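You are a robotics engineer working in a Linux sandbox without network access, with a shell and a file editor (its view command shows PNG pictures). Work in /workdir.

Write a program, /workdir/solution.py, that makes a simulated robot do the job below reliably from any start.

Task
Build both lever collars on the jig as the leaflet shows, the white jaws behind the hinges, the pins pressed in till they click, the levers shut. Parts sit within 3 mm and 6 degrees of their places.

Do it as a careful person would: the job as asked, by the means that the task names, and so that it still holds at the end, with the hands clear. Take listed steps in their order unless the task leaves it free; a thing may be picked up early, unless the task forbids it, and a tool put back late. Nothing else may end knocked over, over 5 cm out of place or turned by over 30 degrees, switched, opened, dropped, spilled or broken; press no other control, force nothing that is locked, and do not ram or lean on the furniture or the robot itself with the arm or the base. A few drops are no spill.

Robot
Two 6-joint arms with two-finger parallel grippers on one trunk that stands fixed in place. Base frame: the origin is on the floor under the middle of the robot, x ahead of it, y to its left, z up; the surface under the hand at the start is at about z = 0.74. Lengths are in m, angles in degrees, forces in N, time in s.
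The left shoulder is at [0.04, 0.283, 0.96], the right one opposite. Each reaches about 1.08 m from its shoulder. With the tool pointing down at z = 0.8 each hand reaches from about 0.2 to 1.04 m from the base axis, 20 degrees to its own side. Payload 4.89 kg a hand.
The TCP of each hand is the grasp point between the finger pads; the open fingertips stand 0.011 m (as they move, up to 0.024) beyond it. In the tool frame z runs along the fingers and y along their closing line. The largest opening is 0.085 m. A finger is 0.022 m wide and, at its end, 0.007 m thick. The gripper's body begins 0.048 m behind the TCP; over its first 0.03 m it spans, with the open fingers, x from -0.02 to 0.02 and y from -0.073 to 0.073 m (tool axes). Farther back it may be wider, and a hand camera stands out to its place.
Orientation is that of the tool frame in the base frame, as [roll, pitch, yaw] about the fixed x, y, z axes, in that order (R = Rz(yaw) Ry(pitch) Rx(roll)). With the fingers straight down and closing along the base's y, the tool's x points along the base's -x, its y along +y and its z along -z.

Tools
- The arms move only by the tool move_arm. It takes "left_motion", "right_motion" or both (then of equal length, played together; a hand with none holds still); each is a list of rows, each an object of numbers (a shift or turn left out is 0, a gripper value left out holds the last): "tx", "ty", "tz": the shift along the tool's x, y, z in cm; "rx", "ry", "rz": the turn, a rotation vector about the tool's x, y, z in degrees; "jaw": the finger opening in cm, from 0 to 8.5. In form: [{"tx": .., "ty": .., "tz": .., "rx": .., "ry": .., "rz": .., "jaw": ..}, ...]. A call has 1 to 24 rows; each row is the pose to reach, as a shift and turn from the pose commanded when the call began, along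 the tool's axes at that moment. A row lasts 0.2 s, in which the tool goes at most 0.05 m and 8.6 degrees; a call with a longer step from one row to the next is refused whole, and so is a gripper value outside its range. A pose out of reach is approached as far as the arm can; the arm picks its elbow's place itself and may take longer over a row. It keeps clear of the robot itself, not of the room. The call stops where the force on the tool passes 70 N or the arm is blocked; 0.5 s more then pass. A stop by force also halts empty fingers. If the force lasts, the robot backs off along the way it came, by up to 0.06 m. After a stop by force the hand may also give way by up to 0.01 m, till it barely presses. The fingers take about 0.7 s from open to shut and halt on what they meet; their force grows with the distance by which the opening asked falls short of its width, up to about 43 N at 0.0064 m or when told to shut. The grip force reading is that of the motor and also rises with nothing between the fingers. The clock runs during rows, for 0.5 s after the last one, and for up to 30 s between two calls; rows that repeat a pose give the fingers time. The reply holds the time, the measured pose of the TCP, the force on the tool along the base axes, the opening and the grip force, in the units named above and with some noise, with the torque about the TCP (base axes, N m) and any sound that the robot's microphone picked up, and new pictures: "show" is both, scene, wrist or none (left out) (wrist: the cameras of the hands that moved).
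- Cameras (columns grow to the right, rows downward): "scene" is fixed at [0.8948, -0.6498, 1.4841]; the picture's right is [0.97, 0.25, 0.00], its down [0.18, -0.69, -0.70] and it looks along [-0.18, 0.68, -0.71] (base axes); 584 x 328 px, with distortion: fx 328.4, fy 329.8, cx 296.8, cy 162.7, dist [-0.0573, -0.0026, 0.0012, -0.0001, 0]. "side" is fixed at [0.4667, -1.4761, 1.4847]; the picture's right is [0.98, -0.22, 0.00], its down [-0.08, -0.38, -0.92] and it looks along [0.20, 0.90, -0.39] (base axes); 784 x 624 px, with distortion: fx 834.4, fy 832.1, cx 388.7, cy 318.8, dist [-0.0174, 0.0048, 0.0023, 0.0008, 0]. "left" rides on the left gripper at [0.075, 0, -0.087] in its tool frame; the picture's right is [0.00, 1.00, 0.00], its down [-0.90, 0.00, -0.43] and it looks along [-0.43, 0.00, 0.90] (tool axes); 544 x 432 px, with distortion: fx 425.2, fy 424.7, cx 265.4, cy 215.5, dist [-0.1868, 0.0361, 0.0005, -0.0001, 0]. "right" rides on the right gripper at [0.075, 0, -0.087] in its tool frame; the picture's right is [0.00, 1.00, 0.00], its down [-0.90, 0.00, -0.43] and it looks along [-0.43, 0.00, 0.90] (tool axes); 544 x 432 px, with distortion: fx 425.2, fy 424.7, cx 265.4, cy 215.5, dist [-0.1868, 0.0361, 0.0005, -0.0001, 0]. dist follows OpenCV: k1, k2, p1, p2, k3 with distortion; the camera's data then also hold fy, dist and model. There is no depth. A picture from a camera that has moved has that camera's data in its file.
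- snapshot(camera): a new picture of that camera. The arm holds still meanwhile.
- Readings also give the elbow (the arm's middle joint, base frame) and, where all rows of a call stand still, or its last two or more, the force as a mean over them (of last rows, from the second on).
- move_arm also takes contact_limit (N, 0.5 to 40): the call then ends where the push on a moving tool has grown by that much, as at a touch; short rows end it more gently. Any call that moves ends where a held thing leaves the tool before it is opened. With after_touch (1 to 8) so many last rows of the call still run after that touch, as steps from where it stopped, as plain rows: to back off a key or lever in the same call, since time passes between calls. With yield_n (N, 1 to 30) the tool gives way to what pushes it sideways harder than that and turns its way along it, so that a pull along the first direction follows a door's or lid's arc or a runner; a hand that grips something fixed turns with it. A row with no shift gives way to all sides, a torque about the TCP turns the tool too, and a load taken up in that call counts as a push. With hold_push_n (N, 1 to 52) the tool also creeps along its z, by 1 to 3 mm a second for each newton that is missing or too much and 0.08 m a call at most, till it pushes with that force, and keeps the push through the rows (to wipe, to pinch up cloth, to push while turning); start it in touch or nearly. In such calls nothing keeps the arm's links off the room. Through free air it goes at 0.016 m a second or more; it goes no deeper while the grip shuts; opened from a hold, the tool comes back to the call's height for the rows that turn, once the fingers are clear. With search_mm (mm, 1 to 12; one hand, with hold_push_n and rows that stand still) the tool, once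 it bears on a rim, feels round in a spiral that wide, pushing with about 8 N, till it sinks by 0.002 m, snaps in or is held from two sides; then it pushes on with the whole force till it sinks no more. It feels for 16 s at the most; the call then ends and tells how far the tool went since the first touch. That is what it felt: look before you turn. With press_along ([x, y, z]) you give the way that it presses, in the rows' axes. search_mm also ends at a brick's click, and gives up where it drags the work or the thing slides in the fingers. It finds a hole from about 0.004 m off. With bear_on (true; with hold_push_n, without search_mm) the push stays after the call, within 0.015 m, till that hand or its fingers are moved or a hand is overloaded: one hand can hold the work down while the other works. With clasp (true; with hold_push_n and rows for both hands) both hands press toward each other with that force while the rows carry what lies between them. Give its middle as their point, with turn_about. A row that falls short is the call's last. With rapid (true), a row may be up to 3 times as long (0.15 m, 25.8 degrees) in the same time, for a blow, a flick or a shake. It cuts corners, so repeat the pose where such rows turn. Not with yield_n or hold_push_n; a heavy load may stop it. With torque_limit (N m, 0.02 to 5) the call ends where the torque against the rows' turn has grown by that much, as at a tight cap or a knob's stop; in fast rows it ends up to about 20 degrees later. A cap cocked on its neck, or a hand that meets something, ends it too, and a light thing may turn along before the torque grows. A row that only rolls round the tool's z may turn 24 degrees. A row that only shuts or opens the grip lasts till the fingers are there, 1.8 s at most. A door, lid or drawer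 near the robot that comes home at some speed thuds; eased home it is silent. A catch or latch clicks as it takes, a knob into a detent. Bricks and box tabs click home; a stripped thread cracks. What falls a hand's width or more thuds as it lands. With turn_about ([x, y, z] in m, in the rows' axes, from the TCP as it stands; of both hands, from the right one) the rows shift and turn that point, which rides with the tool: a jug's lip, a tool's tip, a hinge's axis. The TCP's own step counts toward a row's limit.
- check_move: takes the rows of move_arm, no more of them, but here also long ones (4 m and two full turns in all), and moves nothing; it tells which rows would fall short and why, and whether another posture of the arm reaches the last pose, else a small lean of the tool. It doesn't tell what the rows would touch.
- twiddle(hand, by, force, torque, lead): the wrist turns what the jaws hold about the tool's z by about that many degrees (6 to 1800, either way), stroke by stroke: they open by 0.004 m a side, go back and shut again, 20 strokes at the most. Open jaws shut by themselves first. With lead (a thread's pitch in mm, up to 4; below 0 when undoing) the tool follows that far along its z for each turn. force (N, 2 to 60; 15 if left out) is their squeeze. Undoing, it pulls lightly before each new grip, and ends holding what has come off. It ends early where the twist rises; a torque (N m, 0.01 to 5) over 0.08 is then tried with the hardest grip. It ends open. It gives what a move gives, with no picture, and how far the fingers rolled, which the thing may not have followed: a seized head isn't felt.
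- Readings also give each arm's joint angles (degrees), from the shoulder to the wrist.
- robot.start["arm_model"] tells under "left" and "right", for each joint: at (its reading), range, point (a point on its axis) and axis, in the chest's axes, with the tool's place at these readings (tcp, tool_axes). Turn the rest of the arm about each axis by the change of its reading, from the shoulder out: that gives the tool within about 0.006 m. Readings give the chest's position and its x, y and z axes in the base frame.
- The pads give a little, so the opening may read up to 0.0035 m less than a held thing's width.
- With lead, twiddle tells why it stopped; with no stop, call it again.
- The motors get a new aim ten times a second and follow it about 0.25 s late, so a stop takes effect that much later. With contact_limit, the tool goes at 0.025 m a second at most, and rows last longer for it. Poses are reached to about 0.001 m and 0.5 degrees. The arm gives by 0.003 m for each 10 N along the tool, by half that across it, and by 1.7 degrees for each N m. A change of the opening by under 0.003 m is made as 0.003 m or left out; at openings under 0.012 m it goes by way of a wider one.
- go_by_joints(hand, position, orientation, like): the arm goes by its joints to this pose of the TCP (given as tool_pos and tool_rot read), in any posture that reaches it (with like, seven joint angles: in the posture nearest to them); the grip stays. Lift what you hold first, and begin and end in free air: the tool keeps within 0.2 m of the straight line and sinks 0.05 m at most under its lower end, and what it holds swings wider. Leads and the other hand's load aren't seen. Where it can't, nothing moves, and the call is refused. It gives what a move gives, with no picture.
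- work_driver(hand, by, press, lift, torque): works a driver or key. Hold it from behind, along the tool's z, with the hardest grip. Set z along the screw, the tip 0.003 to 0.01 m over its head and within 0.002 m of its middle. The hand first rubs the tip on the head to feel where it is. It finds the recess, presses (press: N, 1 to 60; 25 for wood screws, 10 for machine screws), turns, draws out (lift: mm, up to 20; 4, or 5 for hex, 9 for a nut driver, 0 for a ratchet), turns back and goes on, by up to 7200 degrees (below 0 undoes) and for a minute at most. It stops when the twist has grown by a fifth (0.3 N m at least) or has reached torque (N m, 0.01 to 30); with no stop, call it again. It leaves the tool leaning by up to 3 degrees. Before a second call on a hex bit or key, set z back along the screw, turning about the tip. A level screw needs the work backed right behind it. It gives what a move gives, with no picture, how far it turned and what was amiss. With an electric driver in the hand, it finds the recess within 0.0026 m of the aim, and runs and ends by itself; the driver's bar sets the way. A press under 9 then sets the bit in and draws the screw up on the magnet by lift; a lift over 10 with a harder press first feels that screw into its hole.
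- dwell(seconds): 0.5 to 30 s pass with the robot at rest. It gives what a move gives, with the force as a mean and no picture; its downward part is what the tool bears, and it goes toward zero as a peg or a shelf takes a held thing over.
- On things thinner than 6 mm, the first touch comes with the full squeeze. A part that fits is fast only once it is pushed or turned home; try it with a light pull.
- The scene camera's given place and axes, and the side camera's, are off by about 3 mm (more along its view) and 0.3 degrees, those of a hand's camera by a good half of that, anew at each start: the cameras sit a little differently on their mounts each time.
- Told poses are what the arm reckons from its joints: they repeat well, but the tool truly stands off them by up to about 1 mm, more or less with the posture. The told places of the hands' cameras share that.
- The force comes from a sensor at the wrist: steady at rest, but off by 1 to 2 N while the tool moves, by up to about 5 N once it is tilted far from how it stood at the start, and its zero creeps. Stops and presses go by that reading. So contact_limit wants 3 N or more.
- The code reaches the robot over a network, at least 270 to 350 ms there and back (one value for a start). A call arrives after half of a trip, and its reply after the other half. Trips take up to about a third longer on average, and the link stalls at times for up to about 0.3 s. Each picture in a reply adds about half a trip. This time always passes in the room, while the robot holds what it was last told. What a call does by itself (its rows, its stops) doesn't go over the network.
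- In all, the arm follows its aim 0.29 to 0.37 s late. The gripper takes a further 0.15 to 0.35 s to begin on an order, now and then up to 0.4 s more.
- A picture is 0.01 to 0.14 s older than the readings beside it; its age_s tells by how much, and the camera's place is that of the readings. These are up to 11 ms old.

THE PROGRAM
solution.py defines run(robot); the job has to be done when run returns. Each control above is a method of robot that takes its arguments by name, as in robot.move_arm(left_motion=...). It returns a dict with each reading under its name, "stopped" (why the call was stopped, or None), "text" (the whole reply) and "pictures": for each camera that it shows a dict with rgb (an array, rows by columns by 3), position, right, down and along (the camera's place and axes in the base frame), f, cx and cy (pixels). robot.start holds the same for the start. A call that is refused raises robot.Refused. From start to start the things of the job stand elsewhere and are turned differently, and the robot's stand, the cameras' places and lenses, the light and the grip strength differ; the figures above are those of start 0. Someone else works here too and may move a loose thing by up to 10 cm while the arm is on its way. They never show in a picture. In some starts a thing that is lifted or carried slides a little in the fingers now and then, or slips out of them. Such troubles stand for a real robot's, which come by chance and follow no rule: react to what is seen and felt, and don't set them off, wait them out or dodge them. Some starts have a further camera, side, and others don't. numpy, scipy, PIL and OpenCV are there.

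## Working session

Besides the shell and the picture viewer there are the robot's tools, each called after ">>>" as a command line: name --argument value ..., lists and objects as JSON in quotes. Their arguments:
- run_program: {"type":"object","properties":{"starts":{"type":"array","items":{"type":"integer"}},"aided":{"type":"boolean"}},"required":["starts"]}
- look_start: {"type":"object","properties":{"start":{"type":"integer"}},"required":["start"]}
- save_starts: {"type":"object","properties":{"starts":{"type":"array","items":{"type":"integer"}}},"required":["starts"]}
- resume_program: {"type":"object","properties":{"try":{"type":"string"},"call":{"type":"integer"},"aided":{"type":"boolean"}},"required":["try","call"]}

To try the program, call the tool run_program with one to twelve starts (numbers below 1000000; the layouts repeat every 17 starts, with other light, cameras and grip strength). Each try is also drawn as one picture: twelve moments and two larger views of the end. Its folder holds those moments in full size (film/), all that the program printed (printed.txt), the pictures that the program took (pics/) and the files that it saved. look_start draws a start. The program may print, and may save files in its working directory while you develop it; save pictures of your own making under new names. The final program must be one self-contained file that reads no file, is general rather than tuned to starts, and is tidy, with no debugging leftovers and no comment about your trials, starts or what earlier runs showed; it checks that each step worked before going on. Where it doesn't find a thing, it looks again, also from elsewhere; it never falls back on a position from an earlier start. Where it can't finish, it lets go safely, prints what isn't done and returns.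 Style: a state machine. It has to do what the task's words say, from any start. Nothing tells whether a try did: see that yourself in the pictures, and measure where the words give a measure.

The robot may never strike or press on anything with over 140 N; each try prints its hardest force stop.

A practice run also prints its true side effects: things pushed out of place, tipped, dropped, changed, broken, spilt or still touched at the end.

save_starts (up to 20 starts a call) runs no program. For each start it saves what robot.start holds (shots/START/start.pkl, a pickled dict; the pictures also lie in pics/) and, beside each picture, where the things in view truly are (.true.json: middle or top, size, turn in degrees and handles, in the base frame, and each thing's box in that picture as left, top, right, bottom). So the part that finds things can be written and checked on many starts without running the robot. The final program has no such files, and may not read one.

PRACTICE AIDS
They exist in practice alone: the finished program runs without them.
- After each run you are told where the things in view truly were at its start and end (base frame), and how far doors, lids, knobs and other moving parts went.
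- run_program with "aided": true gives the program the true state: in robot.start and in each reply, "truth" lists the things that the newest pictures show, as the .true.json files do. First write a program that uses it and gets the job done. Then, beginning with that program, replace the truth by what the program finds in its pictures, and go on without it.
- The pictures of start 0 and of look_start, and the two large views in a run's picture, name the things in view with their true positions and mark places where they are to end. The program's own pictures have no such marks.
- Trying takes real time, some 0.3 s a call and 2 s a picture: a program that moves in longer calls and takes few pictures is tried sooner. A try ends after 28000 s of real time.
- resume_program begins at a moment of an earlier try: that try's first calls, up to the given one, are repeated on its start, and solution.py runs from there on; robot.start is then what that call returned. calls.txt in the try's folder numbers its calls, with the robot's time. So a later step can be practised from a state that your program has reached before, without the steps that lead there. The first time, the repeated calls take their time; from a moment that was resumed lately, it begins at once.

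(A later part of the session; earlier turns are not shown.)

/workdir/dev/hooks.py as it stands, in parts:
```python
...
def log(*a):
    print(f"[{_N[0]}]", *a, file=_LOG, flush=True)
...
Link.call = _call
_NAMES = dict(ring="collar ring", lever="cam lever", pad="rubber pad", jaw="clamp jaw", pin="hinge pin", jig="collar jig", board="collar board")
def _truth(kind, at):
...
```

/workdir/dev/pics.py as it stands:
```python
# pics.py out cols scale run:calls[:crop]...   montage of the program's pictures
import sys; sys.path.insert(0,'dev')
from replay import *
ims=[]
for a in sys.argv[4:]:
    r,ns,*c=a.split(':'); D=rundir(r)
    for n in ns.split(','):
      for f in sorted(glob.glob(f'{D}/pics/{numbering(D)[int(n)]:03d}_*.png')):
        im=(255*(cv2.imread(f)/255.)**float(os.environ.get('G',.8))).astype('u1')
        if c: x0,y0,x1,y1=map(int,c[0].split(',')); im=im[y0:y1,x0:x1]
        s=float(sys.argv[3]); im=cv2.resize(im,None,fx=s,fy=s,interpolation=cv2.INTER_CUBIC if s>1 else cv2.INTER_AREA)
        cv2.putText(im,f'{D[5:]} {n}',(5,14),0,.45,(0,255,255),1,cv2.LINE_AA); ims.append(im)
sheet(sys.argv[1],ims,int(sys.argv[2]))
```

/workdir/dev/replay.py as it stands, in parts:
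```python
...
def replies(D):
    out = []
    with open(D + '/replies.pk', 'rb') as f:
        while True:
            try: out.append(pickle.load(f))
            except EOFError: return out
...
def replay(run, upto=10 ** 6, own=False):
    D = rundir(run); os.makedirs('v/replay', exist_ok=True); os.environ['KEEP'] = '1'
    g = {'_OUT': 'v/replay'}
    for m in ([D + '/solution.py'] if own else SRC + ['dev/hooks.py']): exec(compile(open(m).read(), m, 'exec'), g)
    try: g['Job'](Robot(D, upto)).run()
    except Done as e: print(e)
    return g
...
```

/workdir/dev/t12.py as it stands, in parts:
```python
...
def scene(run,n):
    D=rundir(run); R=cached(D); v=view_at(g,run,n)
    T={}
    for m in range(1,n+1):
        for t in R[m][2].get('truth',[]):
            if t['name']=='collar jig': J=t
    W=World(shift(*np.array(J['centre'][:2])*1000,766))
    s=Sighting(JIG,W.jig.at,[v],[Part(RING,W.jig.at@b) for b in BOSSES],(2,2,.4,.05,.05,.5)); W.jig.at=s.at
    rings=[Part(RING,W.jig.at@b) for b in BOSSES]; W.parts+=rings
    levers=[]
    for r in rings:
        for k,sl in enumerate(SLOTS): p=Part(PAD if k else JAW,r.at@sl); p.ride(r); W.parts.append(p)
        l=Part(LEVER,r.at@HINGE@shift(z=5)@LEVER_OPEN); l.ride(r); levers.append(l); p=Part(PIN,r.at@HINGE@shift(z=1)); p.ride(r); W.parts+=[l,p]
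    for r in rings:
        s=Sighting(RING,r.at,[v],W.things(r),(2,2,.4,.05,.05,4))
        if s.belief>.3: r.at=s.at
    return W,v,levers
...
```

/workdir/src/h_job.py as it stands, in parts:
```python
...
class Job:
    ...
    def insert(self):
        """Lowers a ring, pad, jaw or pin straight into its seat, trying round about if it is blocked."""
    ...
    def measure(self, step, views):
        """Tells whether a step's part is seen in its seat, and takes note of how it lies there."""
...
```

View /workdir/v/m.png

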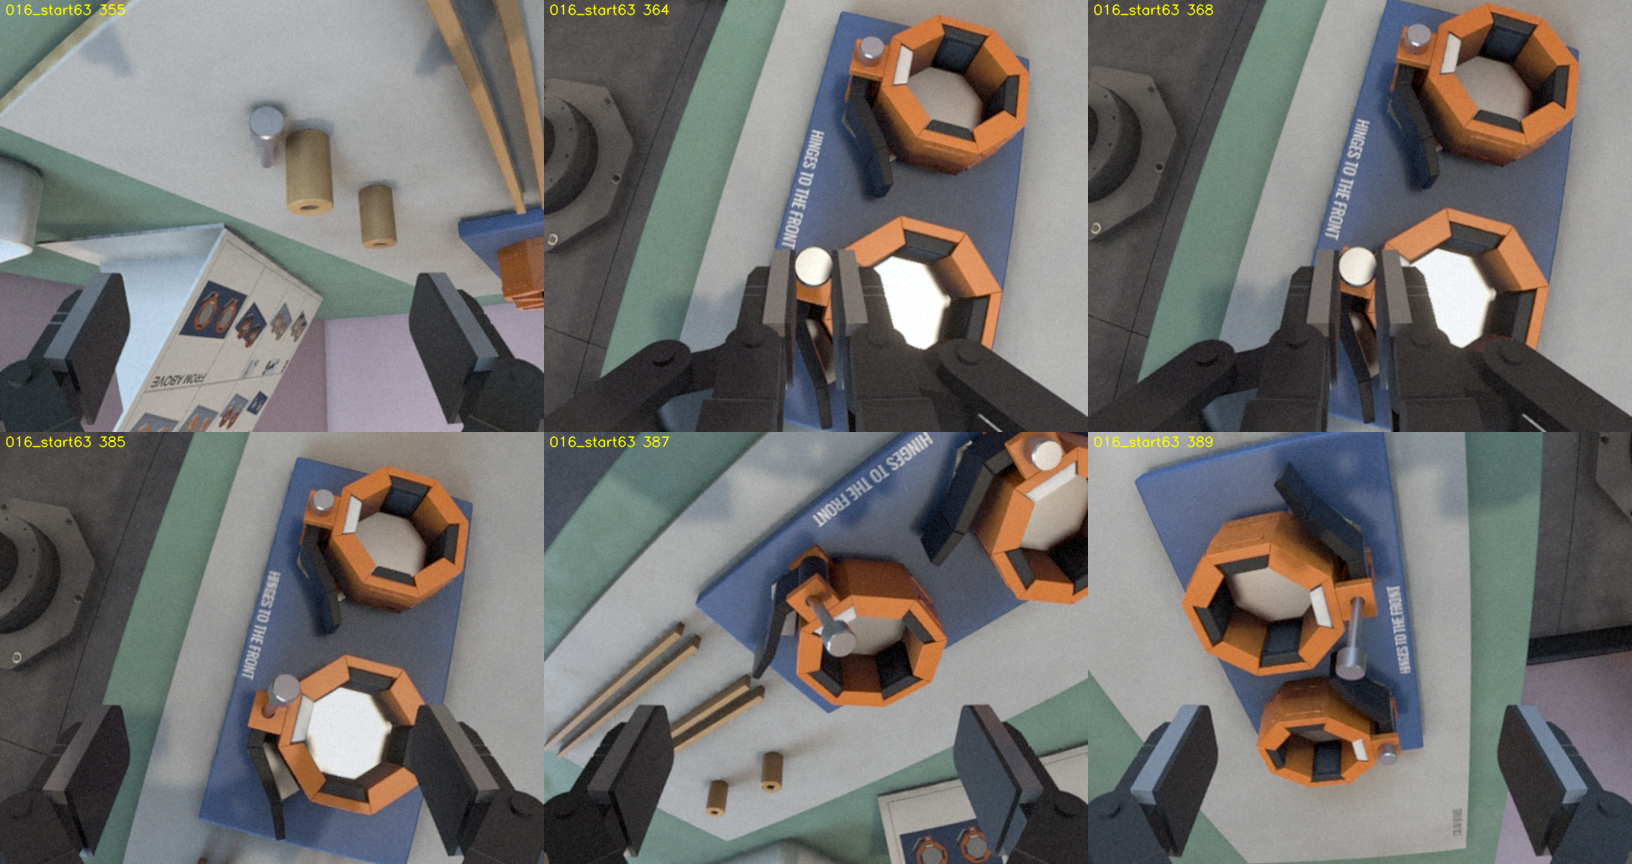

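```bash
cd /workdir; cat > dev/drops.sh <<'E'
#!/bin/sh
for d in /workdir/runs/$1*; do awk -v d=$(basename $d) '/> [a-z_]+ t/{st=$3} /left the fingers|missed the|not where it was|met something/{print d, st, $0; n=5} n>0 && /search|measure|trouble: .*(seat|found)|leg /{print "      ", $0; n--; if ($0 ~ /leg |measure.*True/) n=0}' $d/log.txt | cut -c1-165; done
E
chmod +x dev/drops.sh; dev/drops.sh 016
```

```text
016_start53 pick [264] ## trouble: the fingers missed the lever
       [272]   search lever at [784.1 104.7 764.8] cpu 2.8 None
       [276]   search lever at [784.1 104.7 752.2] cpu 6.0 b0.88 [724.9 106.1 752. ] y-47.2 t0.0 T:[-0.   0.6  0.5] yaw -0.2 tilt 0/0
       [283]   search lever at [733.  133.6 764.5] cpu 2.5 b0.78 [725.2 105.8 752.1] y-47.2 t0.0 T:[0.2 0.3 0.6] yaw -0.2 tilt 0/0
       [283]   leg left cost 1.8 grip 0 part [725.2 105.8 752.1] y-47.2 t0.0 lean 0 roll 87 via None cpu 0.2
016_start58 insert [234] ## trouble: the pad has left the fingers
       [239]   search pad at [ 782.6 -151.6  752.3] cpu 9.4 b0.66 [ 752.6 -229.3  752.1] y3.8 t0.0 T:[-0.4 -0.3  0.6] yaw -0.2 tilt 0/0
       [246]   search pad at [ 752.6 -229.3  767.6] cpu 5.4 b0.75 [ 752.8 -228.8  752.3] y3.8 t0.0 T:[-0.2  0.2  0.8] yaw -0.2 tilt 0/0
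       [246]   leg right cost 0.9 grip 0 part [ 752.8 -228.8  752.3] y3.8 t0.0 lean 0 roll -91 via None cpu 0.2
016_start58 insert [302] ## trouble: the pad has left the fingers
       [307]   search pad at [ 759.9 -176.   752.3] cpu 8.5 b0.37 [ 751.3 -243.1  755.2] y7.0 t65.4 T:[ 0.2 -0.9  0.7] yaw 0.0 tilt 65/65
       [313]   search pad at [ 765.2 -240.9  761.7] cpu 4.2 b0.44 [ 751.2 -242.8  755.2] y9.1 t64.8 T:[ 0.1 -0.6  0.8] yaw 2.1 tilt 65/65
       [313]   leg right cost 17.1 grip 1 part [ 751.2 -242.8  755.2] y9.1 t64.8 lean 35 roll 4 via [ 892.8 -136.3  782.8] y60.0 t180.0 cpu 3.3
016_start58 set_down [400] ## trouble: the lever has left the fingers
       [406]   search lever at [820.6 204.  752.3] cpu 6.3 b0.74 [856.3 198.7 752. ] y106.8 t0.0 T:[ 0.  -0.5  0.5] yaw -0.2 tilt 0/0
       [412]   search lever at [837.  177.5 764.5] cpu 2.8 b0.73 [856.3 199.1 752.3] y106.5 t0.0 T:[-0.1 -0.   0.7] yaw -0.5 tilt 0/0
       [412]   leg left cost 5.2 grip 0 part [856.3 199.1 752.3] y106.5 t0.0 lean 0 roll -119 via None cpu 0.1
016_start60 set_down [358] ## trouble: the pin has left the fingers
       [363]   search pin at [ 839.6 -214.2  752.4] cpu 3.1 b0.49 [ 819.9 -234.8  754.5] y48.5 t84.3 T:[-0.6  0.6 -0.3] yaw 109.5 tilt 84/84
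       [369]   search pin at [ 834.4 -218.4  756.7] cpu 1.1 b0.51 [ 820.1 -234.8  751.9] y49.1 t79.3 T:[-0.7  0.6 -1. ] yaw 110.1 tilt 79/84
       [369]   leg right cost 6.9 grip 0 part [ 820.1 -234.8  751.9] y49.1 t79.3 lean 17 roll 39 via None cpu 0.1
016_start62 set_down [350] ## trouble: the pin has left the fingers
       [355]   search pin at [ 810.6 -272.8  751.9] cpu 2.5 b0.53 [ 790.  -265.9  754.2] y-19.9 t84.3 T:[-0.4  0.7 -0.6] yaw 117.1 tilt 84/84
       [362]   search pin at [ 810.6 -273.3  756.4] cpu 1.0 b0.55 [ 790.3 -265.9  754.7] y-19.7 t84.3 T:[-0.1  0.7 -0.1] yaw 117.3 tilt 84/84
       [362]   leg right cost 21.4 grip 1 part [ 790.3 -265.9  754.7] y-19.7 t84.3 lean 0 roll -21 via [ 879.4 -162.1  754.3] y150.0 t84.3 cpu 1.7
016_start65 insert [61] ## trouble: the ring has left the fingers
       [66]   search ring at [770.4  79.  751.5] cpu 8.8 b0.86 [769.   70.6 752.4] y86.8 t0.0 T:[1.4 0.1 0.3] yaw -0.2 tilt 0/0
       [72]   search ring at [769.4  79.1 770.3] cpu 14.3 b0.78 [768.6  70.3 752.7] y86.8 t0.1 T:[ 1.  -0.2  0.6] yaw -0.2 tilt 0/0
       [72]   leg left cost 0.3 grip 0 part [768.6  70.3 752.7] y86.8 t0.1 lean 10 roll -125 via None cpu 0.5
016_start65 insert [95] ## trouble: the ring has left the fingers
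       [100]   search ring at [946.1 153.6 751.5] cpu 8.8 b0.87 [956.1 152.7 752.7] y179.7 t0.0 T:[0.6 0.7 0.6] yaw -0.3 tilt 0/0
       [106]   search ring at [947.6 152.7 770.6] cpu 13.2 b0.69 [955.6 152.4 753.1] y179.7 t0.2 T:[0.1 0.4 0.9] yaw -0.3 tilt 0/0
       [106]   leg left cost 3.1 grip 0 part [955.6 152.4 753.1] y179.7 t0.2 lean 20 roll -39 via None cpu 0.2
016_start66 insert [191] ## trouble: the pad has left the fingers
       [196]   search pad at [ 730.6 -289.4  752.4] cpu 10.1 b0.58 [ 730.5 -289.8  752.3] y-1.1 t0.9 T:[ 0.4 -0.   0.8] yaw -1.1 tilt 1/0
       [203]   search pad at [ 730.4 -290.   767.8] cpu 5.4 b0.63 [ 730.1 -289.8  752.1] y-0.5 t0.0 T:[0.1 0.2 0.6] yaw -0.5 tilt 0/0
       [203]   leg right cost 0.9 grip 0 part [ 730.1 -289.8  752.1] y-0.5 t0.0 lean 0 roll -90 via None cpu 0.3
016_start66 pick [329] ## trouble: the fingers missed the lever
       [341]   search lever at [868.  210.3 764.6] cpu 2.4 b0.83 [855.  241.9 751.3] y49.9 t0.0 T:[ 0.7  0.5 -0.2] yaw -0.1 tilt 0/0
       [341]   leg right cost 11.2 grip 0 part [855.  241.9 751.3] y49.9 t0.0 lean 40 roll 140 via None cpu 3.8
016_start67 insert [85] ## trouble: the ring has left the fingers
       [90]   search ring at [647.6 353.2 752.2] cpu 7.7 b0.74 [643.8 355.4 749.5] y-67.5 t12.2 T:[0.1 0.5 0.6] yaw -0.5 tilt 12/12
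       [96]   search ring at [647.1 351.5 768.6] cpu 11.0 b0.78 [644.1 355.  749.6] y-67.5 t12.4 T:[0.3 0.1 0.8] yaw -0.5 tilt 12/12
       [96]   leg left cost 0.2 grip 1 part [644.1 355.  749.6] y-67.5 t12.4 lean 5 roll 103 via None cpu 0.3
016_start67 insert [262] ## trouble: the pad has left the fingers
       [267]   measure pad 2 in ring 2: False err [ 7.9 -1.  42.9  0.3 -0.2  2.8]
       [267] ## trouble: the pad is not in its seat
       [272]   search pad at [ 684.3 -106.5  752.2] cpu 11.8 b0.63 [ 686.3 -157.3  752.1] y-70.5 t0.0 T:[ 0.3 -0.3  0.6] yaw -2.5 tilt 0/0
       [278]   search pad at [ 686.3 -157.3  767.6] cpu 7.1 b0.68 [ 686.5 -156.9  752.2] y-68.0 t0.0 T:[0.5 0.1 0.7] yaw 0.0 tilt 0/0
       [278]   leg right cost 1.8 grip 0 part [ 686.5 -156.9  752.2] y-68.0 t0.0 lean 10 roll 11 via None cpu 0.1
016_start67 pick [376] ## trouble: the fingers missed the pin
       [385]   search pin at [ 767.9 -208.2  756.7] cpu 1.5 b0.60 [ 751.3 -193.1  755. ] y-23.5 t84.3 T:[-0.6  0.2  0.2] yaw -90.5 tilt 84/84
       [385]   leg right cost 8.2 grip 0 part [ 777.2 -302.1  754.7] y87.8 t84.3 lean 22 roll 78 via None cpu 4.0
```

```bash
cd /workdir; grep -E "^\[(34[0-9]|35[0-9])\]" runs/016_start60/log.txt | grep -E "leg|pin" | cut -c1-170; sed -n '353,359p' runs/016_start60/trace.txt | cut -c1-220;  grep -E "^\[(33[0-9]|34[0-9])\]" runs/016_start62/log.txt | grep -E "leg|pin" | cut -c1-170; sed -n '346,351p;366,374p' runs/016_start62/trace.txt | cut -c1-220; grep -E "^\[(36[0-9]|37[0-9])\]" runs/016_start67/log.txt | grep -E "leg|pin" | cut -c1-170;  sed -n '372,377p' runs/016_start67/trace.txt | cut -c1-220
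```

```text
[343]     sight pin b0.02 e0.14 c0.37 n26 d[  0.   -0.2 -17.5  75.6] T:[  0.6  -0.  -16.5] yaw 15.6 tilt 1/1
[343]     sight pin b0.05 e0.15 c0.56 n24 d[ -0.2  -0.2 -12.2  75.6] T:[  0.2  -0.1 -11.1] yaw 15.6 tilt 0/1
[343]     sight pin b0.50 e0.66 c0.87 n26 d[-0.5 -0.5 -1.3 75.6] T:[-0.2 -0.6 -0.2] yaw 15.6 tilt 1/1
[343]     sight pin b0.52 e0.71 c0.86 n29 d[-0.4 -0.2 -0.  75.6] T:[-0.2 -0.1  1.1] yaw 15.6 tilt 0/1
[343]     sight pin b0.30 e0.39 c0.87 n34 d[-0.2 -0.5  8.5 75.6] T:[ 0.2 -0.5  9.5] yaw 15.6 tilt 1/1
[343]     sight pin b0.30 e0.40 c0.87 n38 d[-0.3 -0.3  9.7 75.6] T:[ 0.1  0.  10.7] yaw 15.6 tilt 1/1
[343]   measure pin of ring 1: True err [ 0.1 -0.1 18.2 -0.   0.2  0. ]
[349] ## step: pin of ring 2
[349]   leg right cost 21.3 grip 1 part [ 788.9 -247.   755. ] y-10.8 t84.3 lean 0 roll -14 via [ 879.8 -212.   754.8] y150.0 t84.3 cpu 1.6
[352]     sight pin b0.59 e0.59 c1.00 n61 d[ 0.4 -0.3 -0.1  0.2] T:[-0.2 -0.2  0.1] yaw 117.5 tilt 84/84
[358] ## trouble: the pin has left the fingers
[353] t805.2 r1 p[ 795.5 -248.5  827.6] r[179.9, -0.4, 169.6] F[0.4, 0.7, 0.6] w14.0   
[354] t807.5 r7 p[ 795.4 -248.5  793.9] r[179.9, -0.4, 169.6] F[0.4, 0.5, 0.4] w14.0 {'contact_limit': 5}  
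[355] t809.6 r6 p[ 795.5 -248.5  777.9] r[179.9, -0.4, 169.6] F[0.6, 0.9, -0.9] w14.0 {'contact_limit': 4.0}  
[356] t811.2 r1 p[ 795.4 -248.5  778.1] r[-179.7, -0.1, 169.6] F[0.7, 0.9, 0.1] w5.2   
[357] t812.7 r3 p[ 795.  -248.7  827.5] r[-179.7, -0.1, 169.6] F[0.3, 0.1, -0.7] w5.2   
[358] t815.8 r11 p[ 834.3 -228.9  828. ] r[179.7, 0.0, -110.0] F[0.9, 0.6, -0.2] w0.0  STOP stopped in row 11 (right hand): the held thing left the tool; the commanded pose 
[359] t817.0 r1 p[ 834.5 -228.4  828.2] r[179.7, 0.0, -110.2] F[0.7, 0.9, 0.0] w0.0   
[334]     sight pin b0.00 e0.04 c0.26 n24 d[  0.2   0.2 -22.2  75. ] T:[  0.3   0.6 -21. ] yaw 14.5 tilt 0/0
[334]     sight pin b0.03 e0.16 c0.46 n25 d[  0.3   0.1 -15.5  75. ] T:[  0.4   0.5 -14.3] yaw 14.5 tilt 1/0
[334]     sight pin b0.28 e0.43 c0.81 n26 d[ 0.4 -0.2 -4.4 75. ] T:[ 0.5 -0.1 -3.2] yaw 14.5 tilt 1/0
[334]     sight pin b0.49 e0.67 c0.85 n27 d[ 0.1  0.1 -1.  75. ] T:[0.1 0.2 0.2] yaw 14.5 tilt 0/0
[334]     sight pin b0.46 e0.64 c0.84 n30 d[ 0.   0.3  0.4 75. ] T:[-0.1  0.7  1.6] yaw 14.5 tilt 0/0
[334]     sight pin b0.29 e0.38 c0.88 n33 d[ 0.3  0.1  8.9 75. ] T:[ 0.3  0.4 10. ] yaw 14.5 tilt 0/0
[334]   measure pin of ring 1: True err [ 0.   0.  20.7 -0.4 -0.1  0. ]
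[341] ## step: pin of ring 2
[341]   leg right cost 20.7 grip 1 part [ 789.7 -265.9  754.6] y-19.5 t84.3 lean 0 roll -21 via [ 871.4 -132.2  754.3] y-120.0 t84.3 cpu 1.4
[345]     sight pin b0.69 e0.69 c1.00 n61 d[ 0.3  0.1 -0.   0.1] T:[-0.4 -0.1 -0.2] yaw 139.6 tilt 84/84
[346] t811.9 r1 p[ 799.1 -269.6  827.4] r[-179.8, -0.4, 160.5] F[0.1, -0.6, 0.9] w14.1   
[347] t814.2 r7 p[ 799.4 -269.1  793.9] r[-179.8, -0.4, 160.5] F[0.5, -0.9, 1.4] w14.1 {'contact_limit': 5}  
[348] t816.4 r6 p[ 799.3 -269.4  777.1] r[-179.8, -0.4, 160.5] F[0.0, -0.4, 1.0] w14.1 {'contact_limit': 4.0}  
[349] t817.9 r1 p[ 799.6 -269.2  779.4] r[179.8, 0.1, 160.5] F[0.3, -0.1, 4.7] w4.7   
[350] t819.2 r2 p[ 799.6 -269.   826.4] r[179.8, 0.1, 160.5] F[0.2, -1.0, 0.3] w0.0  STOP stopped in row 2 (right hand): the held thing left the tool; the commanded pose  
[351] t820.4 r1 p[ 799.6 -269.   826.3] r[179.9, 0.0, 160.5] F[0.4, -0.7, 0.1] w0.0   
[366] t862.4 r7 p[ 796.5 -268.   793.8] r[-179.9, -0.6, 160.1] F[0.7, -0.5, 1.0] w14.1 {'contact_limit': 5}  
[367] t864.5 r6 p[ 796.9 -267.9  777.5] r[-179.9, -0.6, 160.1] F[0.2, -0.3, 1.3] w14.1 {'contact_limit': 4.0}  
[368] t866.3 r1 p[ 796.8 -268.   777.6] r[179.8, -0.2, 160.6] F[0.4, -0.7, 0.8] w5.1   
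[369] t867.7 r2 p[ 796.7 -268.2  827.5] r[179.8, -0.2, 160.6] F[0.7, -0.6, -0.2] w5.1   
[370] t871.1 r12 p[ 836.7 -210.6  826.7] r[-180.0, -0.4, -111.2] F[0.7, -1.2, 0.5] w5.1   
[371] t874.2 r11 p[ 873.8 -158.5  827.5] r[179.9, -0.2, -29.4] F[0.1, -0.8, 0.4] w5.1   
[372] t875.8 r3 p[ 873.8 -158.9  791.3] r[179.9, -0.2, -29.5] F[0.7, -1.0, 0.5] w5.1   
[373] t877.0 r1 p[ 873.8 -158.9  791.6] r[179.9, -0.2, -29.5] F[0.6, -0.9, 0.4] w5.1 {'show': 'wrist'}  
[374] t878.4 r1 p[ 873.8 -158.9  785.6] r[179.9, -0.2, -30.0] F[0.3, -0.6, 1.1] w5.1   
[366] ## step: pin of ring 1
[366]   leg right cost 8.7 grip 0 part [ 784.3 -222.4  754.4] y138.5 t84.3 lean 38 roll 127 via None cpu 0.2
[371]     sight pin b0.37 e0.38 c1.00 n56 d[1.1 1.  0.  4.3] T:[-0.1 -1.2 -0.3] yaw 55.8 tilt 84/84
[376] ## trouble: the fingers missed the pin
[372] t936.6 r1 p[ 744.3 -190.4  828.6] r[179.9, -38.4, -37.0] F[0.2, -1.1, -0.6] w19.6   
[373] t939.0 r7 p[ 744.4 -190.3  794.8] r[179.9, -38.4, -37.0] F[0.1, -0.9, -0.5] w19.6 {'contact_limit': 5}  
[374] t941.3 r6 p[ 744.4 -190.5  778.9] r[179.9, -38.4, -37.0] F[-0.4, -1.1, -0.2] w19.6 {'contact_limit': 4.0}  
[375] t943.1 r1 p[ 744.  -190.2  779.6] r[179.9, -38.4, -37.0] F[-1.0, -1.0, 1.8] w0.0   
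[376] t944.7 r1 p[ 743.8 -190.4  778.6] r[179.9, -38.4, -37.0] F[0.3, -1.1, 0.1] w20.0   
[377] t946.4 r3 p[ 744.2 -190.2  807.6] r[179.8, -38.4, -37.0] F[-0.1, -1.2, -0.7] w20.0   
```

```bash
cd /workdir; cat > dev/yaws.py <<'E'
"""yaws.py run : when the true ring yaw / position on the jig changed, and in which state"""
import sys,re; sys.path.insert(0,'dev')
import replay, numpy as np, glob
for D in sorted(glob.glob(f'runs/{sys.argv[1]}*')):
    R=replay.replies(D); states=[(int(m[1]),m[2]) for l in open(D+'/log.txt') for m in [re.match(r'\[(\d+)\] (?:> |## step: )(.*?)( t\d+)?$',l)] if m]
    last={}; jig=None; out=[]
    for n,(c,a,r) in enumerate(R):
        for t in r.get('truth',[]):
            if t['name']=='collar jig': jig=jig or t['centre']
            if jig and t['name']=='collar ring' and abs(t['centre'][2]-.784)<.001 and abs(t['centre'][0]-jig[0])<.005:
                k=int(t['centre'][1]<jig[1]); y=(t['yaw'])%360-180; p=np.round((np.array(t['centre'][:2])-jig[:2])*1000-(0,(65,-50)[k]))
                if k not in last or abs(y-last[k][0])>=1.5:
                    since=[s for m,s in states if last.get(k,(0,n))[1]-1<=m<n]
                    if k in last or abs(y)>1: out.append(f"[{n}] ring{k+1} yaw {y:.0f} {p} {since[-6:]}")
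                    last[k]=[y,n]
                last[k][1]=n
    print(D[5:],*out,sep='\n   ')
E
python dev/yaws.py 016; python dev/yaws.py 015
```

```text
016_start53
016_start54
016_start56
016_start57
016_start58
016_start59
016_start60
016_start62
016_start63
016_start65
   [426] ring2 yaw -3 [0. 1.] []
016_start66
016_start67
   [362] ring2 yaw -2 [-1.  0.] ['align']
015_start34
015_start35
015_start38
015_start41
015_start44
015_start47
015_start48
015_start50
```

```bash
cd /workdir; awk -F'[][]' '$2>=408 && $2<=440' runs/016_start65/log.txt | grep -v "sight jig" | cut -c1-150; echo;  awk -F'[][]' '$2>=345 && $2<=366' runs/016_start67/log.txt | grep -v "sight jig" | cut -c1-150
```

```text
[408]     feel False err [  0.2  19.1  -3.2  -0.4  -0.1 -37.9] F[-0.4  0.   0.9]
[410]     sight ring b0.78 e0.82 c0.98 n301 d[ 0.1  0.4 -1.1 -0. ] T:[ 0.2  0.5 -0.4] yaw 0.1 tilt 0/0
[410]     sight lever* b0.58 e0.67 c0.93 n186 d[-0.1  0.2 -0.3  0. ] T:[ -1.   -1.1 -10.5] yaw 0.7 tilt 1/4
[410]     sight lever* b0.59 e0.68 c0.93 n184 d[-0.2  0.1 -1.2  0.1] T:[ -1.   -1.3 -11.4] yaw 0.7 tilt 0/4
[410]     sight lever* b0.58 e0.67 c0.93 n184 d[-0.2  0.2 -1.8  0.1] T:[ -1.   -1.2 -12. ] yaw 0.7 tilt 0/4
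[410]     sight lever* b0.57 e0.66 c0.93 n186 d[-0.2  0.2 -2.2  0.1] T:[ -1.   -1.2 -12.4] yaw 0.7 tilt 0/4
[412]     feel False err [  0.5  19.4  -3.3   0.    0.2 -37.8] F[-0.1  0.4  0.4]
[414]     sight ring b0.70 e0.76 c0.96 n299 d[-0.  -0.3 -1.  -0. ] T:[ 0.3  0.5 -0.3] yaw 0.1 tilt 0/0
[414]     sight lever* b0.60 e0.67 c0.94 n187 d[ 0.2  0.2  1.2 -0.3] T:[-0.8 -0.1 -8.5] yaw 0.5 tilt 0/3
[414]     sight lever* b0.57 e0.65 c0.93 n186 d[ 0.  -0.  -1.1 -0. ] T:[ -0.9  -0.3 -10.8] yaw 0.7 tilt 0/3
[414]     sight lever* b0.56 e0.64 c0.93 n183 d[-0.  -0.1 -1.6 -0. ] T:[ -0.9  -0.3 -11.3] yaw 0.7 tilt 0/3
[414]     sight lever* b0.55 e0.63 c0.93 n184 d[-0.1 -0.  -2.3  0. ] T:[ -0.9  -0.3 -12. ] yaw 0.8 tilt 0/3
[416]     feel False err [  0.   19.7  -3.8   0.1   0.1 -38. ] F[0.  0.1 0.8]
[418]     sight ring b0.81 e0.88 c0.96 n253 d[-0.  -0.1 -1.1  0. ] T:[ 0.4  0.5 -0.4] yaw 0.1 tilt 0/0
[418]     sight lever* b0.66 e0.73 c0.95 n195 d[ 0.3  1.4  6.6 -0.6] T:[-0.1  1.1 -2.6] yaw -0.5 tilt 1/3
[418]     sight lever* b0.60 e0.67 c0.94 n184 d[-0.1  0.   0.1 -0. ] T:[-0.3 -0.3 -9.2] yaw 0.0 tilt 0/3
[418]     sight lever* b0.57 e0.66 c0.93 n184 d[-0.3 -0.2 -2.7  0.2] T:[ -0.4  -0.6 -12. ] yaw 0.3 tilt 0/3
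[418]     sight lever* b0.55 e0.65 c0.92 n181 d[-0.3 -0.2 -3.2  0.2] T:[ -0.4  -0.6 -12.5] yaw 0.3 tilt 0/3
[420]     feel False err [  0.8  19.7  -1.9  -0.2  -0.3 -38. ] F[ 0.3 -0.9  3.3]
[422]     sight ring b0.80 e0.86 c0.96 n241 d[-0.1  0.  -0.7 -0.1] T:[0.2 0.5 0. ] yaw 0.0 tilt 0/0
[422]     sight lever* b0.70 e0.81 c0.93 n206 d[-0.1  0.1  1.2 -0.1] T:[ 0.2  0.6 -1.6] yaw -0.0 tilt 1/3
[422]     sight lever* b0.69 e0.80 c0.93 n204 d[-0.1  0.1  1.1 -0.1] T:[ 0.2  0.6 -1.7] yaw -0.0 tilt 1/3
[422]     sight lever* b0.69 e0.80 c0.93 n204 d[-0.1  0.1  1.  -0.1] T:[ 0.2  0.7 -1.8] yaw -0.0 tilt 1/3
[422]     sight lever* b0.69 e0.81 c0.93 n203 d[-0.1  0.1  0.9 -0.1] T:[ 0.2  0.7 -1.9] yaw -0.0 tilt 1/3
[424]     feel True err [  0.5  18.9  -1.2   0.1   0.1 -38.1] F[ 0.3 -0.1  1.3]
[426]     feel False err [  0.1   0.4   1.2  -0.2   0.1 -11.9] F[-0.1  0.  -0.1]
[427]     sight ring b0.74 e0.86 c0.93 n440 d[ 0.7  0.6 -1.1 -2.5] T:[-0.3 -0.1 -1.4] yaw 0.5 tilt 0/1
[427] > align t1051
[428]     feel False err [  0.4   0.1   2.2  -0.    0.2 -12.1] F[ 0.   0.  -0.3]
[429]     sight ring b0.65 e0.75 c0.93 n571 d[ 0.2  0.1 -0.9 -0.2] T:[-0.   0.2 -1.2] yaw 0.2 tilt 0/1
[430]     feel False err [ -0.1  -0.    1.8  -0.    0.2 -11.7] F[ 0.4 -0.4 -0.2]
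[431]     sight ring b0.67 e0.78 c0.93 n571 d[-0.  -0.  -1.1 -0.1] T:[-0.   0.1 -1.3] yaw 0.1 tilt 0/1
[432] > check t1060
[434]     sight ring b0.75 e0.90 c0.91 n400 d[-0.3 -0.3 -1.4  0.1] T:[-0.6  0.8 -0.7] yaw 0.2 tilt 0/0
[434]     sight lever b0.79 e0.88 c0.95 n98 d[ 0.4 -0.7 -1.9  0.4] T:[-0.2  0.9  0.1] yaw -0.2 tilt 0/0
[434]   measure lever of ring 2: True err [ -1.1   0.2  -0.    0.    0.  -11.4]
[434] ## step: pin of ring 1
[434] > plan t1063
[434]   leg right cost 1.0 grip 0 part [ 914.9 -318.8  751.3] y0.1 t0.0 lean 0 roll 32 via None cpu 0.7
[434] > approach t1063
[436]     sight pin b0.76 e0.76 c1.00 n28 d[-0.4 -0.7  0.1  0. ] T:[-0.5  0.5 -0.7] yaw 90.1 tilt 0/0
[436] > pick t1070
[440] > insert t1078

[345]     sight ring b0.83 e0.90 c0.96 n518 d[ 0.1 -0.2  0.4  0.1] T:[ 0.8 -0.1  1.2] yaw 0.2 tilt 0/0
[345]     sight lever b0.76 e0.83 c0.96 n116 d[ 0.4 -0.4  0.3 -0.2] T:[ 0.7 -0.1  0.4] yaw -0.1 tilt 0/0
[345]   measure lever of ring 1: True err [ -0.6  -0.1   0.    0.    0.  -12.3]
[345] ## step: lever of ring 2
[345] > plan t876
[345]   leg left cost 4.3 grip 0 part [806.2 256.1 752.3] y83.3 t0.0 lean 0 roll -148 via None cpu 0.1
[345] > approach t876
[347]     sight lever b0.66 e0.78 c0.92 n182 d[-0.5 -0.1  0.2  0. ] T:[0.6 0.2 1. ] yaw 0.3 tilt 0/0
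[347] > pick t881
[351] > slide_in t890
[356]     sight ring b0.83 e0.90 c0.96 n301 d[-0.1  0.3  0.7 -0.1] T:[0.1 0.2 1.5] yaw -0.0 tilt 0/0
[356]     sight lever* b0.47 e0.59 c0.89 n240 d[-0.6  1.3 -6.1  1.1] T:[ 0.1 -2.7 -4.3] yaw 0.9 tilt 0/2
[356]     sight lever* b0.50 e0.59 c0.92 n244 d[-0.3  1.9 -4.9  0.7] T:[ 0.2 -2.  -3. ] yaw 0.6 tilt 0/2
[356]     sight lever* b0.57 e0.66 c0.93 n253 d[-0.2  3.2 -2.6  0.5] T:[ 0.3 -0.8 -0.8] yaw 0.4 tilt 0/2
[356]     sight lever* b0.63 e0.72 c0.93 n254 d[-0.   3.4 -2.   0.4] T:[ 0.3 -0.5 -0.2] yaw 0.2 tilt 0/2
[358]     feel True err [  0.1  19.4  -0.2   0.2   0.  -37.8] F[-0.9  0.1  1.1]
[360]     feel False err [  0.3   0.    0.8  -0.1  -0.2 -12.3] F[-0.3 -0.7  0. ]
[361]     sight ring b0.76 e0.86 c0.94 n497 d[-0.1  0.8  0.8 -1.3] T:[0.2 0.4 1.7] yaw -0.4 tilt 0/0
[361] > align t912
[362]     feel False err [ -0.1   0.2   0.9  -0.5  -0.  -12. ] F[-0.2 -0.2 -1. ]
[363]     sight ring b0.84 e0.92 c0.96 n480 d[-0.2  0.1  0.8 -0.2] T:[0.9 0.3 1.6] yaw 0.4 tilt 0/0
[364] > check t917
[366]     sight ring b0.84 e0.92 c0.95 n452 d[-0.  -0.2  0.6  0. ] T:[1.1 0.2 1.5] yaw 0.4 tilt 0/0
[366]     sight lever b0.85 e0.90 c0.97 n119 d[ 0.5 -0.2 -0.8 -0.1] T:[ 0.4 -0.6  0.5] yaw -0.4 tilt 0/0
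[366]   measure lever of ring 2: True err [ -0.7   0.4   0.    0.    0.  -11.9]
[366] ## step: pin of ring 1
[366] > plan t921
[366]   leg right cost 8.7 grip 0 part [ 784.3 -222.4  754.4] y138.5 t84.3 lean 38 roll 127 via None cpu 0.2
[366] > approach t921
```

```bash
cd /workdir; awk -F'[][]' '$2>=385 && $2<=407' runs/016_start65/log.txt | grep -v "sight jig" | cut -c1-170; python - <<'E'
import sys; sys.path.insert(0,'dev')
import replay, numpy as np
for run,ns in (('016_start65',(390,394,406,410,414,422,427)),('016_start67',(347,356,361))):
  R=replay.replies('runs/'+run)
  for n in ns:
    for t in R[n][2].get('truth',[]):
        if 'size' in t and t['name']=='cam lever': print(run,n,np.round(np.array(t['centre'])*1000,1),t['yaw'],t['tilt'],np.round(np.array(t['size'])*1000))
E
grep -n wrist runs/016_start65/trace.txt | awk -F: '$1>385 && $1<430 {printf "%s ", $1}'
```

```text
[386]     sight lever* b0.85 e0.91 c0.96 n257 d[ 0.3  0.1  0.4 -0.1] T:[0.3 0.8 0.4] yaw 0.0 tilt 0/1
[386]     sight lever* b0.85 e0.92 c0.96 n256 d[ 0.3  0.1  0.4 -0.1] T:[0.3 0.8 0.4] yaw 0.0 tilt 0/1
[386]     sight lever* b0.37 e0.40 c0.96 n243 d[-0.1 -1.5 -4.8 -0.1] T:[ 0.4  0.1 -4.6] yaw 0.0 tilt 5/1
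[386]     sight lever* b0.17 e0.31 c0.76 n241 d[  0.4   1.  -11.7   0.6] T:[ -0.    1.1 -11.7] yaw 0.7 tilt 2/1
[388]     feel True err [ -13.5 -239.3  -18.7   -0.2    0.2 -149.3] F[0.6 1.9 1.5]
[392]     sight lever b0.71 e0.84 c0.92 n194 d[ 0.  -0.1 -1.7 -0. ] T:[ 1.2 -0.1 -0.1] yaw -0.1 tilt 0/0
[392] > locate t969
[392] ## step: lever of ring 2
[392] > plan t969
[392]   leg right cost 4.0 grip 0 part [805.2  68.9 751.4] y29.9 t0.0 lean 10 roll 124 via None cpu 0.1
[392] > approach t969
[397]     sight lever b0.70 e0.79 c0.95 n143 d[-1.2  0.4 -0.1  0.2] T:[-0.1  0.1 -0.2] yaw 0.1 tilt 0/0
[397] > pick t982
[401] > slide_in t991
[406]     sight ring b0.73 e0.78 c0.97 n233 d[-0.9  0.6 -1.1  0.7] T:[ 0.4  0.4 -0.4] yaw 0.1 tilt 0/0
[406]     sight lever* b0.55 e0.63 c0.94 n184 d[ -0.6   1.7 -10.8   0.9] T:[-0.2 -1.1 -9.5] yaw 1.2 tilt 0/4
[406]     sight lever* b0.58 e0.66 c0.94 n185 d[ -0.6   1.7 -11.5   0.9] T:[ -0.2  -1.1 -10.2] yaw 1.2 tilt 0/4
[406]     sight lever* b0.41 e0.54 c0.88 n183 d[ 0.3  0.4 -7.9 -0.1] T:[ 0.3 -2.3 -6.6] yaw 0.2 tilt 1/4
[406]     sight lever* b0.57 e0.65 c0.94 n185 d[ -0.6   1.7 -12.2   0.9] T:[ -0.2  -1.1 -10.9] yaw 1.2 tilt 0/4
016_start65 390 [798. -82. 784.] 167.0 0 [44. 64. 25.]
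016_start65 390 [779.  83. 764.] 30.0 0 [44. 64. 25.]
016_start65 394 [798. -82. 784.] 167.0 0 [44. 64. 25.]
016_start65 394 [779.  83. 764.] 30.0 0 [44. 64. 25.]
016_start65 406 [798. -82. 784.] 167.0 0 [44. 64. 25.]
016_start65 406 [ 776. -221.  789.] 141.0 4 [44. 64. 25.]
016_start65 410 [798. -82. 784.] 167.0 0 [44. 64. 25.]
016_start65 410 [ 778. -222.  800.] 141.0 4 [44. 64. 25.]
016_start65 414 [798. -82. 784.] 167.0 0 [44. 64. 25.]
016_start65 414 [ 777. -223.  800.] 141.0 3 [44. 64. 25.]
016_start65 422 [798. -82. 784.] 167.0 0 [44. 64. 25.]
016_start65 422 [ 776. -224.  793.] 142.0 3 [44. 64. 25.]
016_start65 427 [798. -82. 784.] 167.0 0 [44. 64. 25.]
016_start65 427 [ 798. -198.  786.] 168.0 3 [44. 64. 25.]
016_start67 347 [648.  18. 784.] 168.0 0 [44. 64. 25.]
016_start67 347 [779. 244. 764.] 83.0 0 [44. 64. 25.]
016_start67 356 [648.  18. 784.] 168.0 0 [44. 64. 25.]
016_start67 356 [ 628. -121.  789.] 142.0 2 [44. 64. 25.]
016_start67 361 [648.  18. 784.] 168.0 0 [44. 64. 25.]
016_start67 361 [648. -98. 785.] 168.0 2 [44. 64. 25.]
386 392 397 406 410 414 418 422 427 429 
```

```bash
cd /workdir; sed -n '397,407p' runs/016_start65/trace.txt | cut -c1-150; sed -n '347,356p' runs/016_start67/trace.txt | cut -c1-150; python dev/pics.py v/m.png 3 1.0 016_start65:397,406,427 016_start67:347,356,361
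```

```text
[397] t982.3 r1 p[749.5  98.  839.9] r[180.0, -10.1, -25.8] F[-0.2, -0.1, 0.3] w85.2 {'show': 'wrist'}  
[398] t984.5 r1 p[748.9  98.4 839.8] r[180.0, -10.1, -25.3] F[0.1, -0.3, 0.3] w12.4   
[399] t986.9 r7 p[748.3  97.8 806.6] r[180.0, -10.0, -25.3] F[-0.1, 0.4, -0.2] w12.4 {'contact_limit': 5}  
[400] t989.1 r6 p[748.1  98.8 789.7] r[180.0, -10.1, -25.4] F[0.5, 0.4, 0.7] w12.4 {'contact_limit': 4.0}  
[401] t990.9 r1 p[748.   98.8 789.8] r[180.0, -10.0, -25.3] F[0.1, 0.5, 0.6] w6.0   
[402] t992.6 r3 p[748.1  99.  863.2] r[180.0, -10.0, -25.4] F[0.1, -0.1, -0.3] w6.0   
[403] t997.2 r18 p[760.4 -80.  863.3] r[179.9, 5.5, -149.5] F[0.4, 0.3, 0.2] w6.0   
[404] t1001.8 r18 p[ 772.5 -258.5  863.2] r[179.8, -9.9, 85.9] F[-0.3, 0.5, 0.6] w6.0   
[405] t1003.6 r4 p[ 772.9 -258.2  816.3] r[179.8, -9.9, 86.0] F[0.4, 0.5, 0.5] w6.0   
[406] t1004.8 r1 p[ 772.8 -258.2  816.3] r[179.8, -9.9, 86.0] F[0.2, 0.6, 0.6] w6.0 {'show': 'wrist'}  
[407] t1007.4 r4 p[ 781.8 -253.9  825.7] r[179.9, -10.4, 85.9] F[-0.4, 0.2, 0.3] w6.0   
[347] t881.1 l1 p[751.2 230.5 836. ] r[-179.8, -0.3, 28.0] F[-0.4, -0.6, 1.0] w85.1 {'show': 'wrist'}  
[348] t883.2 l1 p[752.2 230.3 835.9] r[179.9, 0.1, 28.0] F[-0.7, -0.2, 0.7] w12.8   
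[349] t885.6 l7 p[752.4 230.  806.2] r[179.9, 0.1, 28.0] F[-0.5, -0.3, 0.6] w12.8 {'contact_limit': 5}  
[350] t888.0 l7 p[752.2 230.1 785.2] r[179.9, 0.1, 28.0] F[-0.4, 0.1, 0.2] w12.8 {'contact_limit': 4.0}  
[351] t889.7 l1 p[752.2 230.1 785.2] r[179.9, 0.1, 28.0] F[-0.5, -0.1, 0.3] w5.9   
[352] t891.4 l3 p[751.5 230.2 848.4] r[179.9, 0.1, 28.0] F[-0.3, -0.1, 0.0] w5.9   
[353] t895.1 l14 p[ 623.6 -155.4  848.4] r[180.0, 0.1, 86.6] F[-0.4, -0.4, 0.1] w5.9   
[354] t896.4 l1 p[ 626.1 -155.6  849. ] r[179.9, 0.1, 86.6] F[-0.6, 0.1, 0.6] w5.9   
[355] t898.0 l3 p[ 625.8 -155.6  811.2] r[179.9, 0.1, 86.6] F[-0.7, 0.3, 0.6] w5.9   
[356] t899.2 l1 p[ 625.8 -155.6  811. ] r[180.0, 0.1, 86.6] F[-0.6, -0.1, 0.6] w5.9 {'show': 'wrist'}  
```

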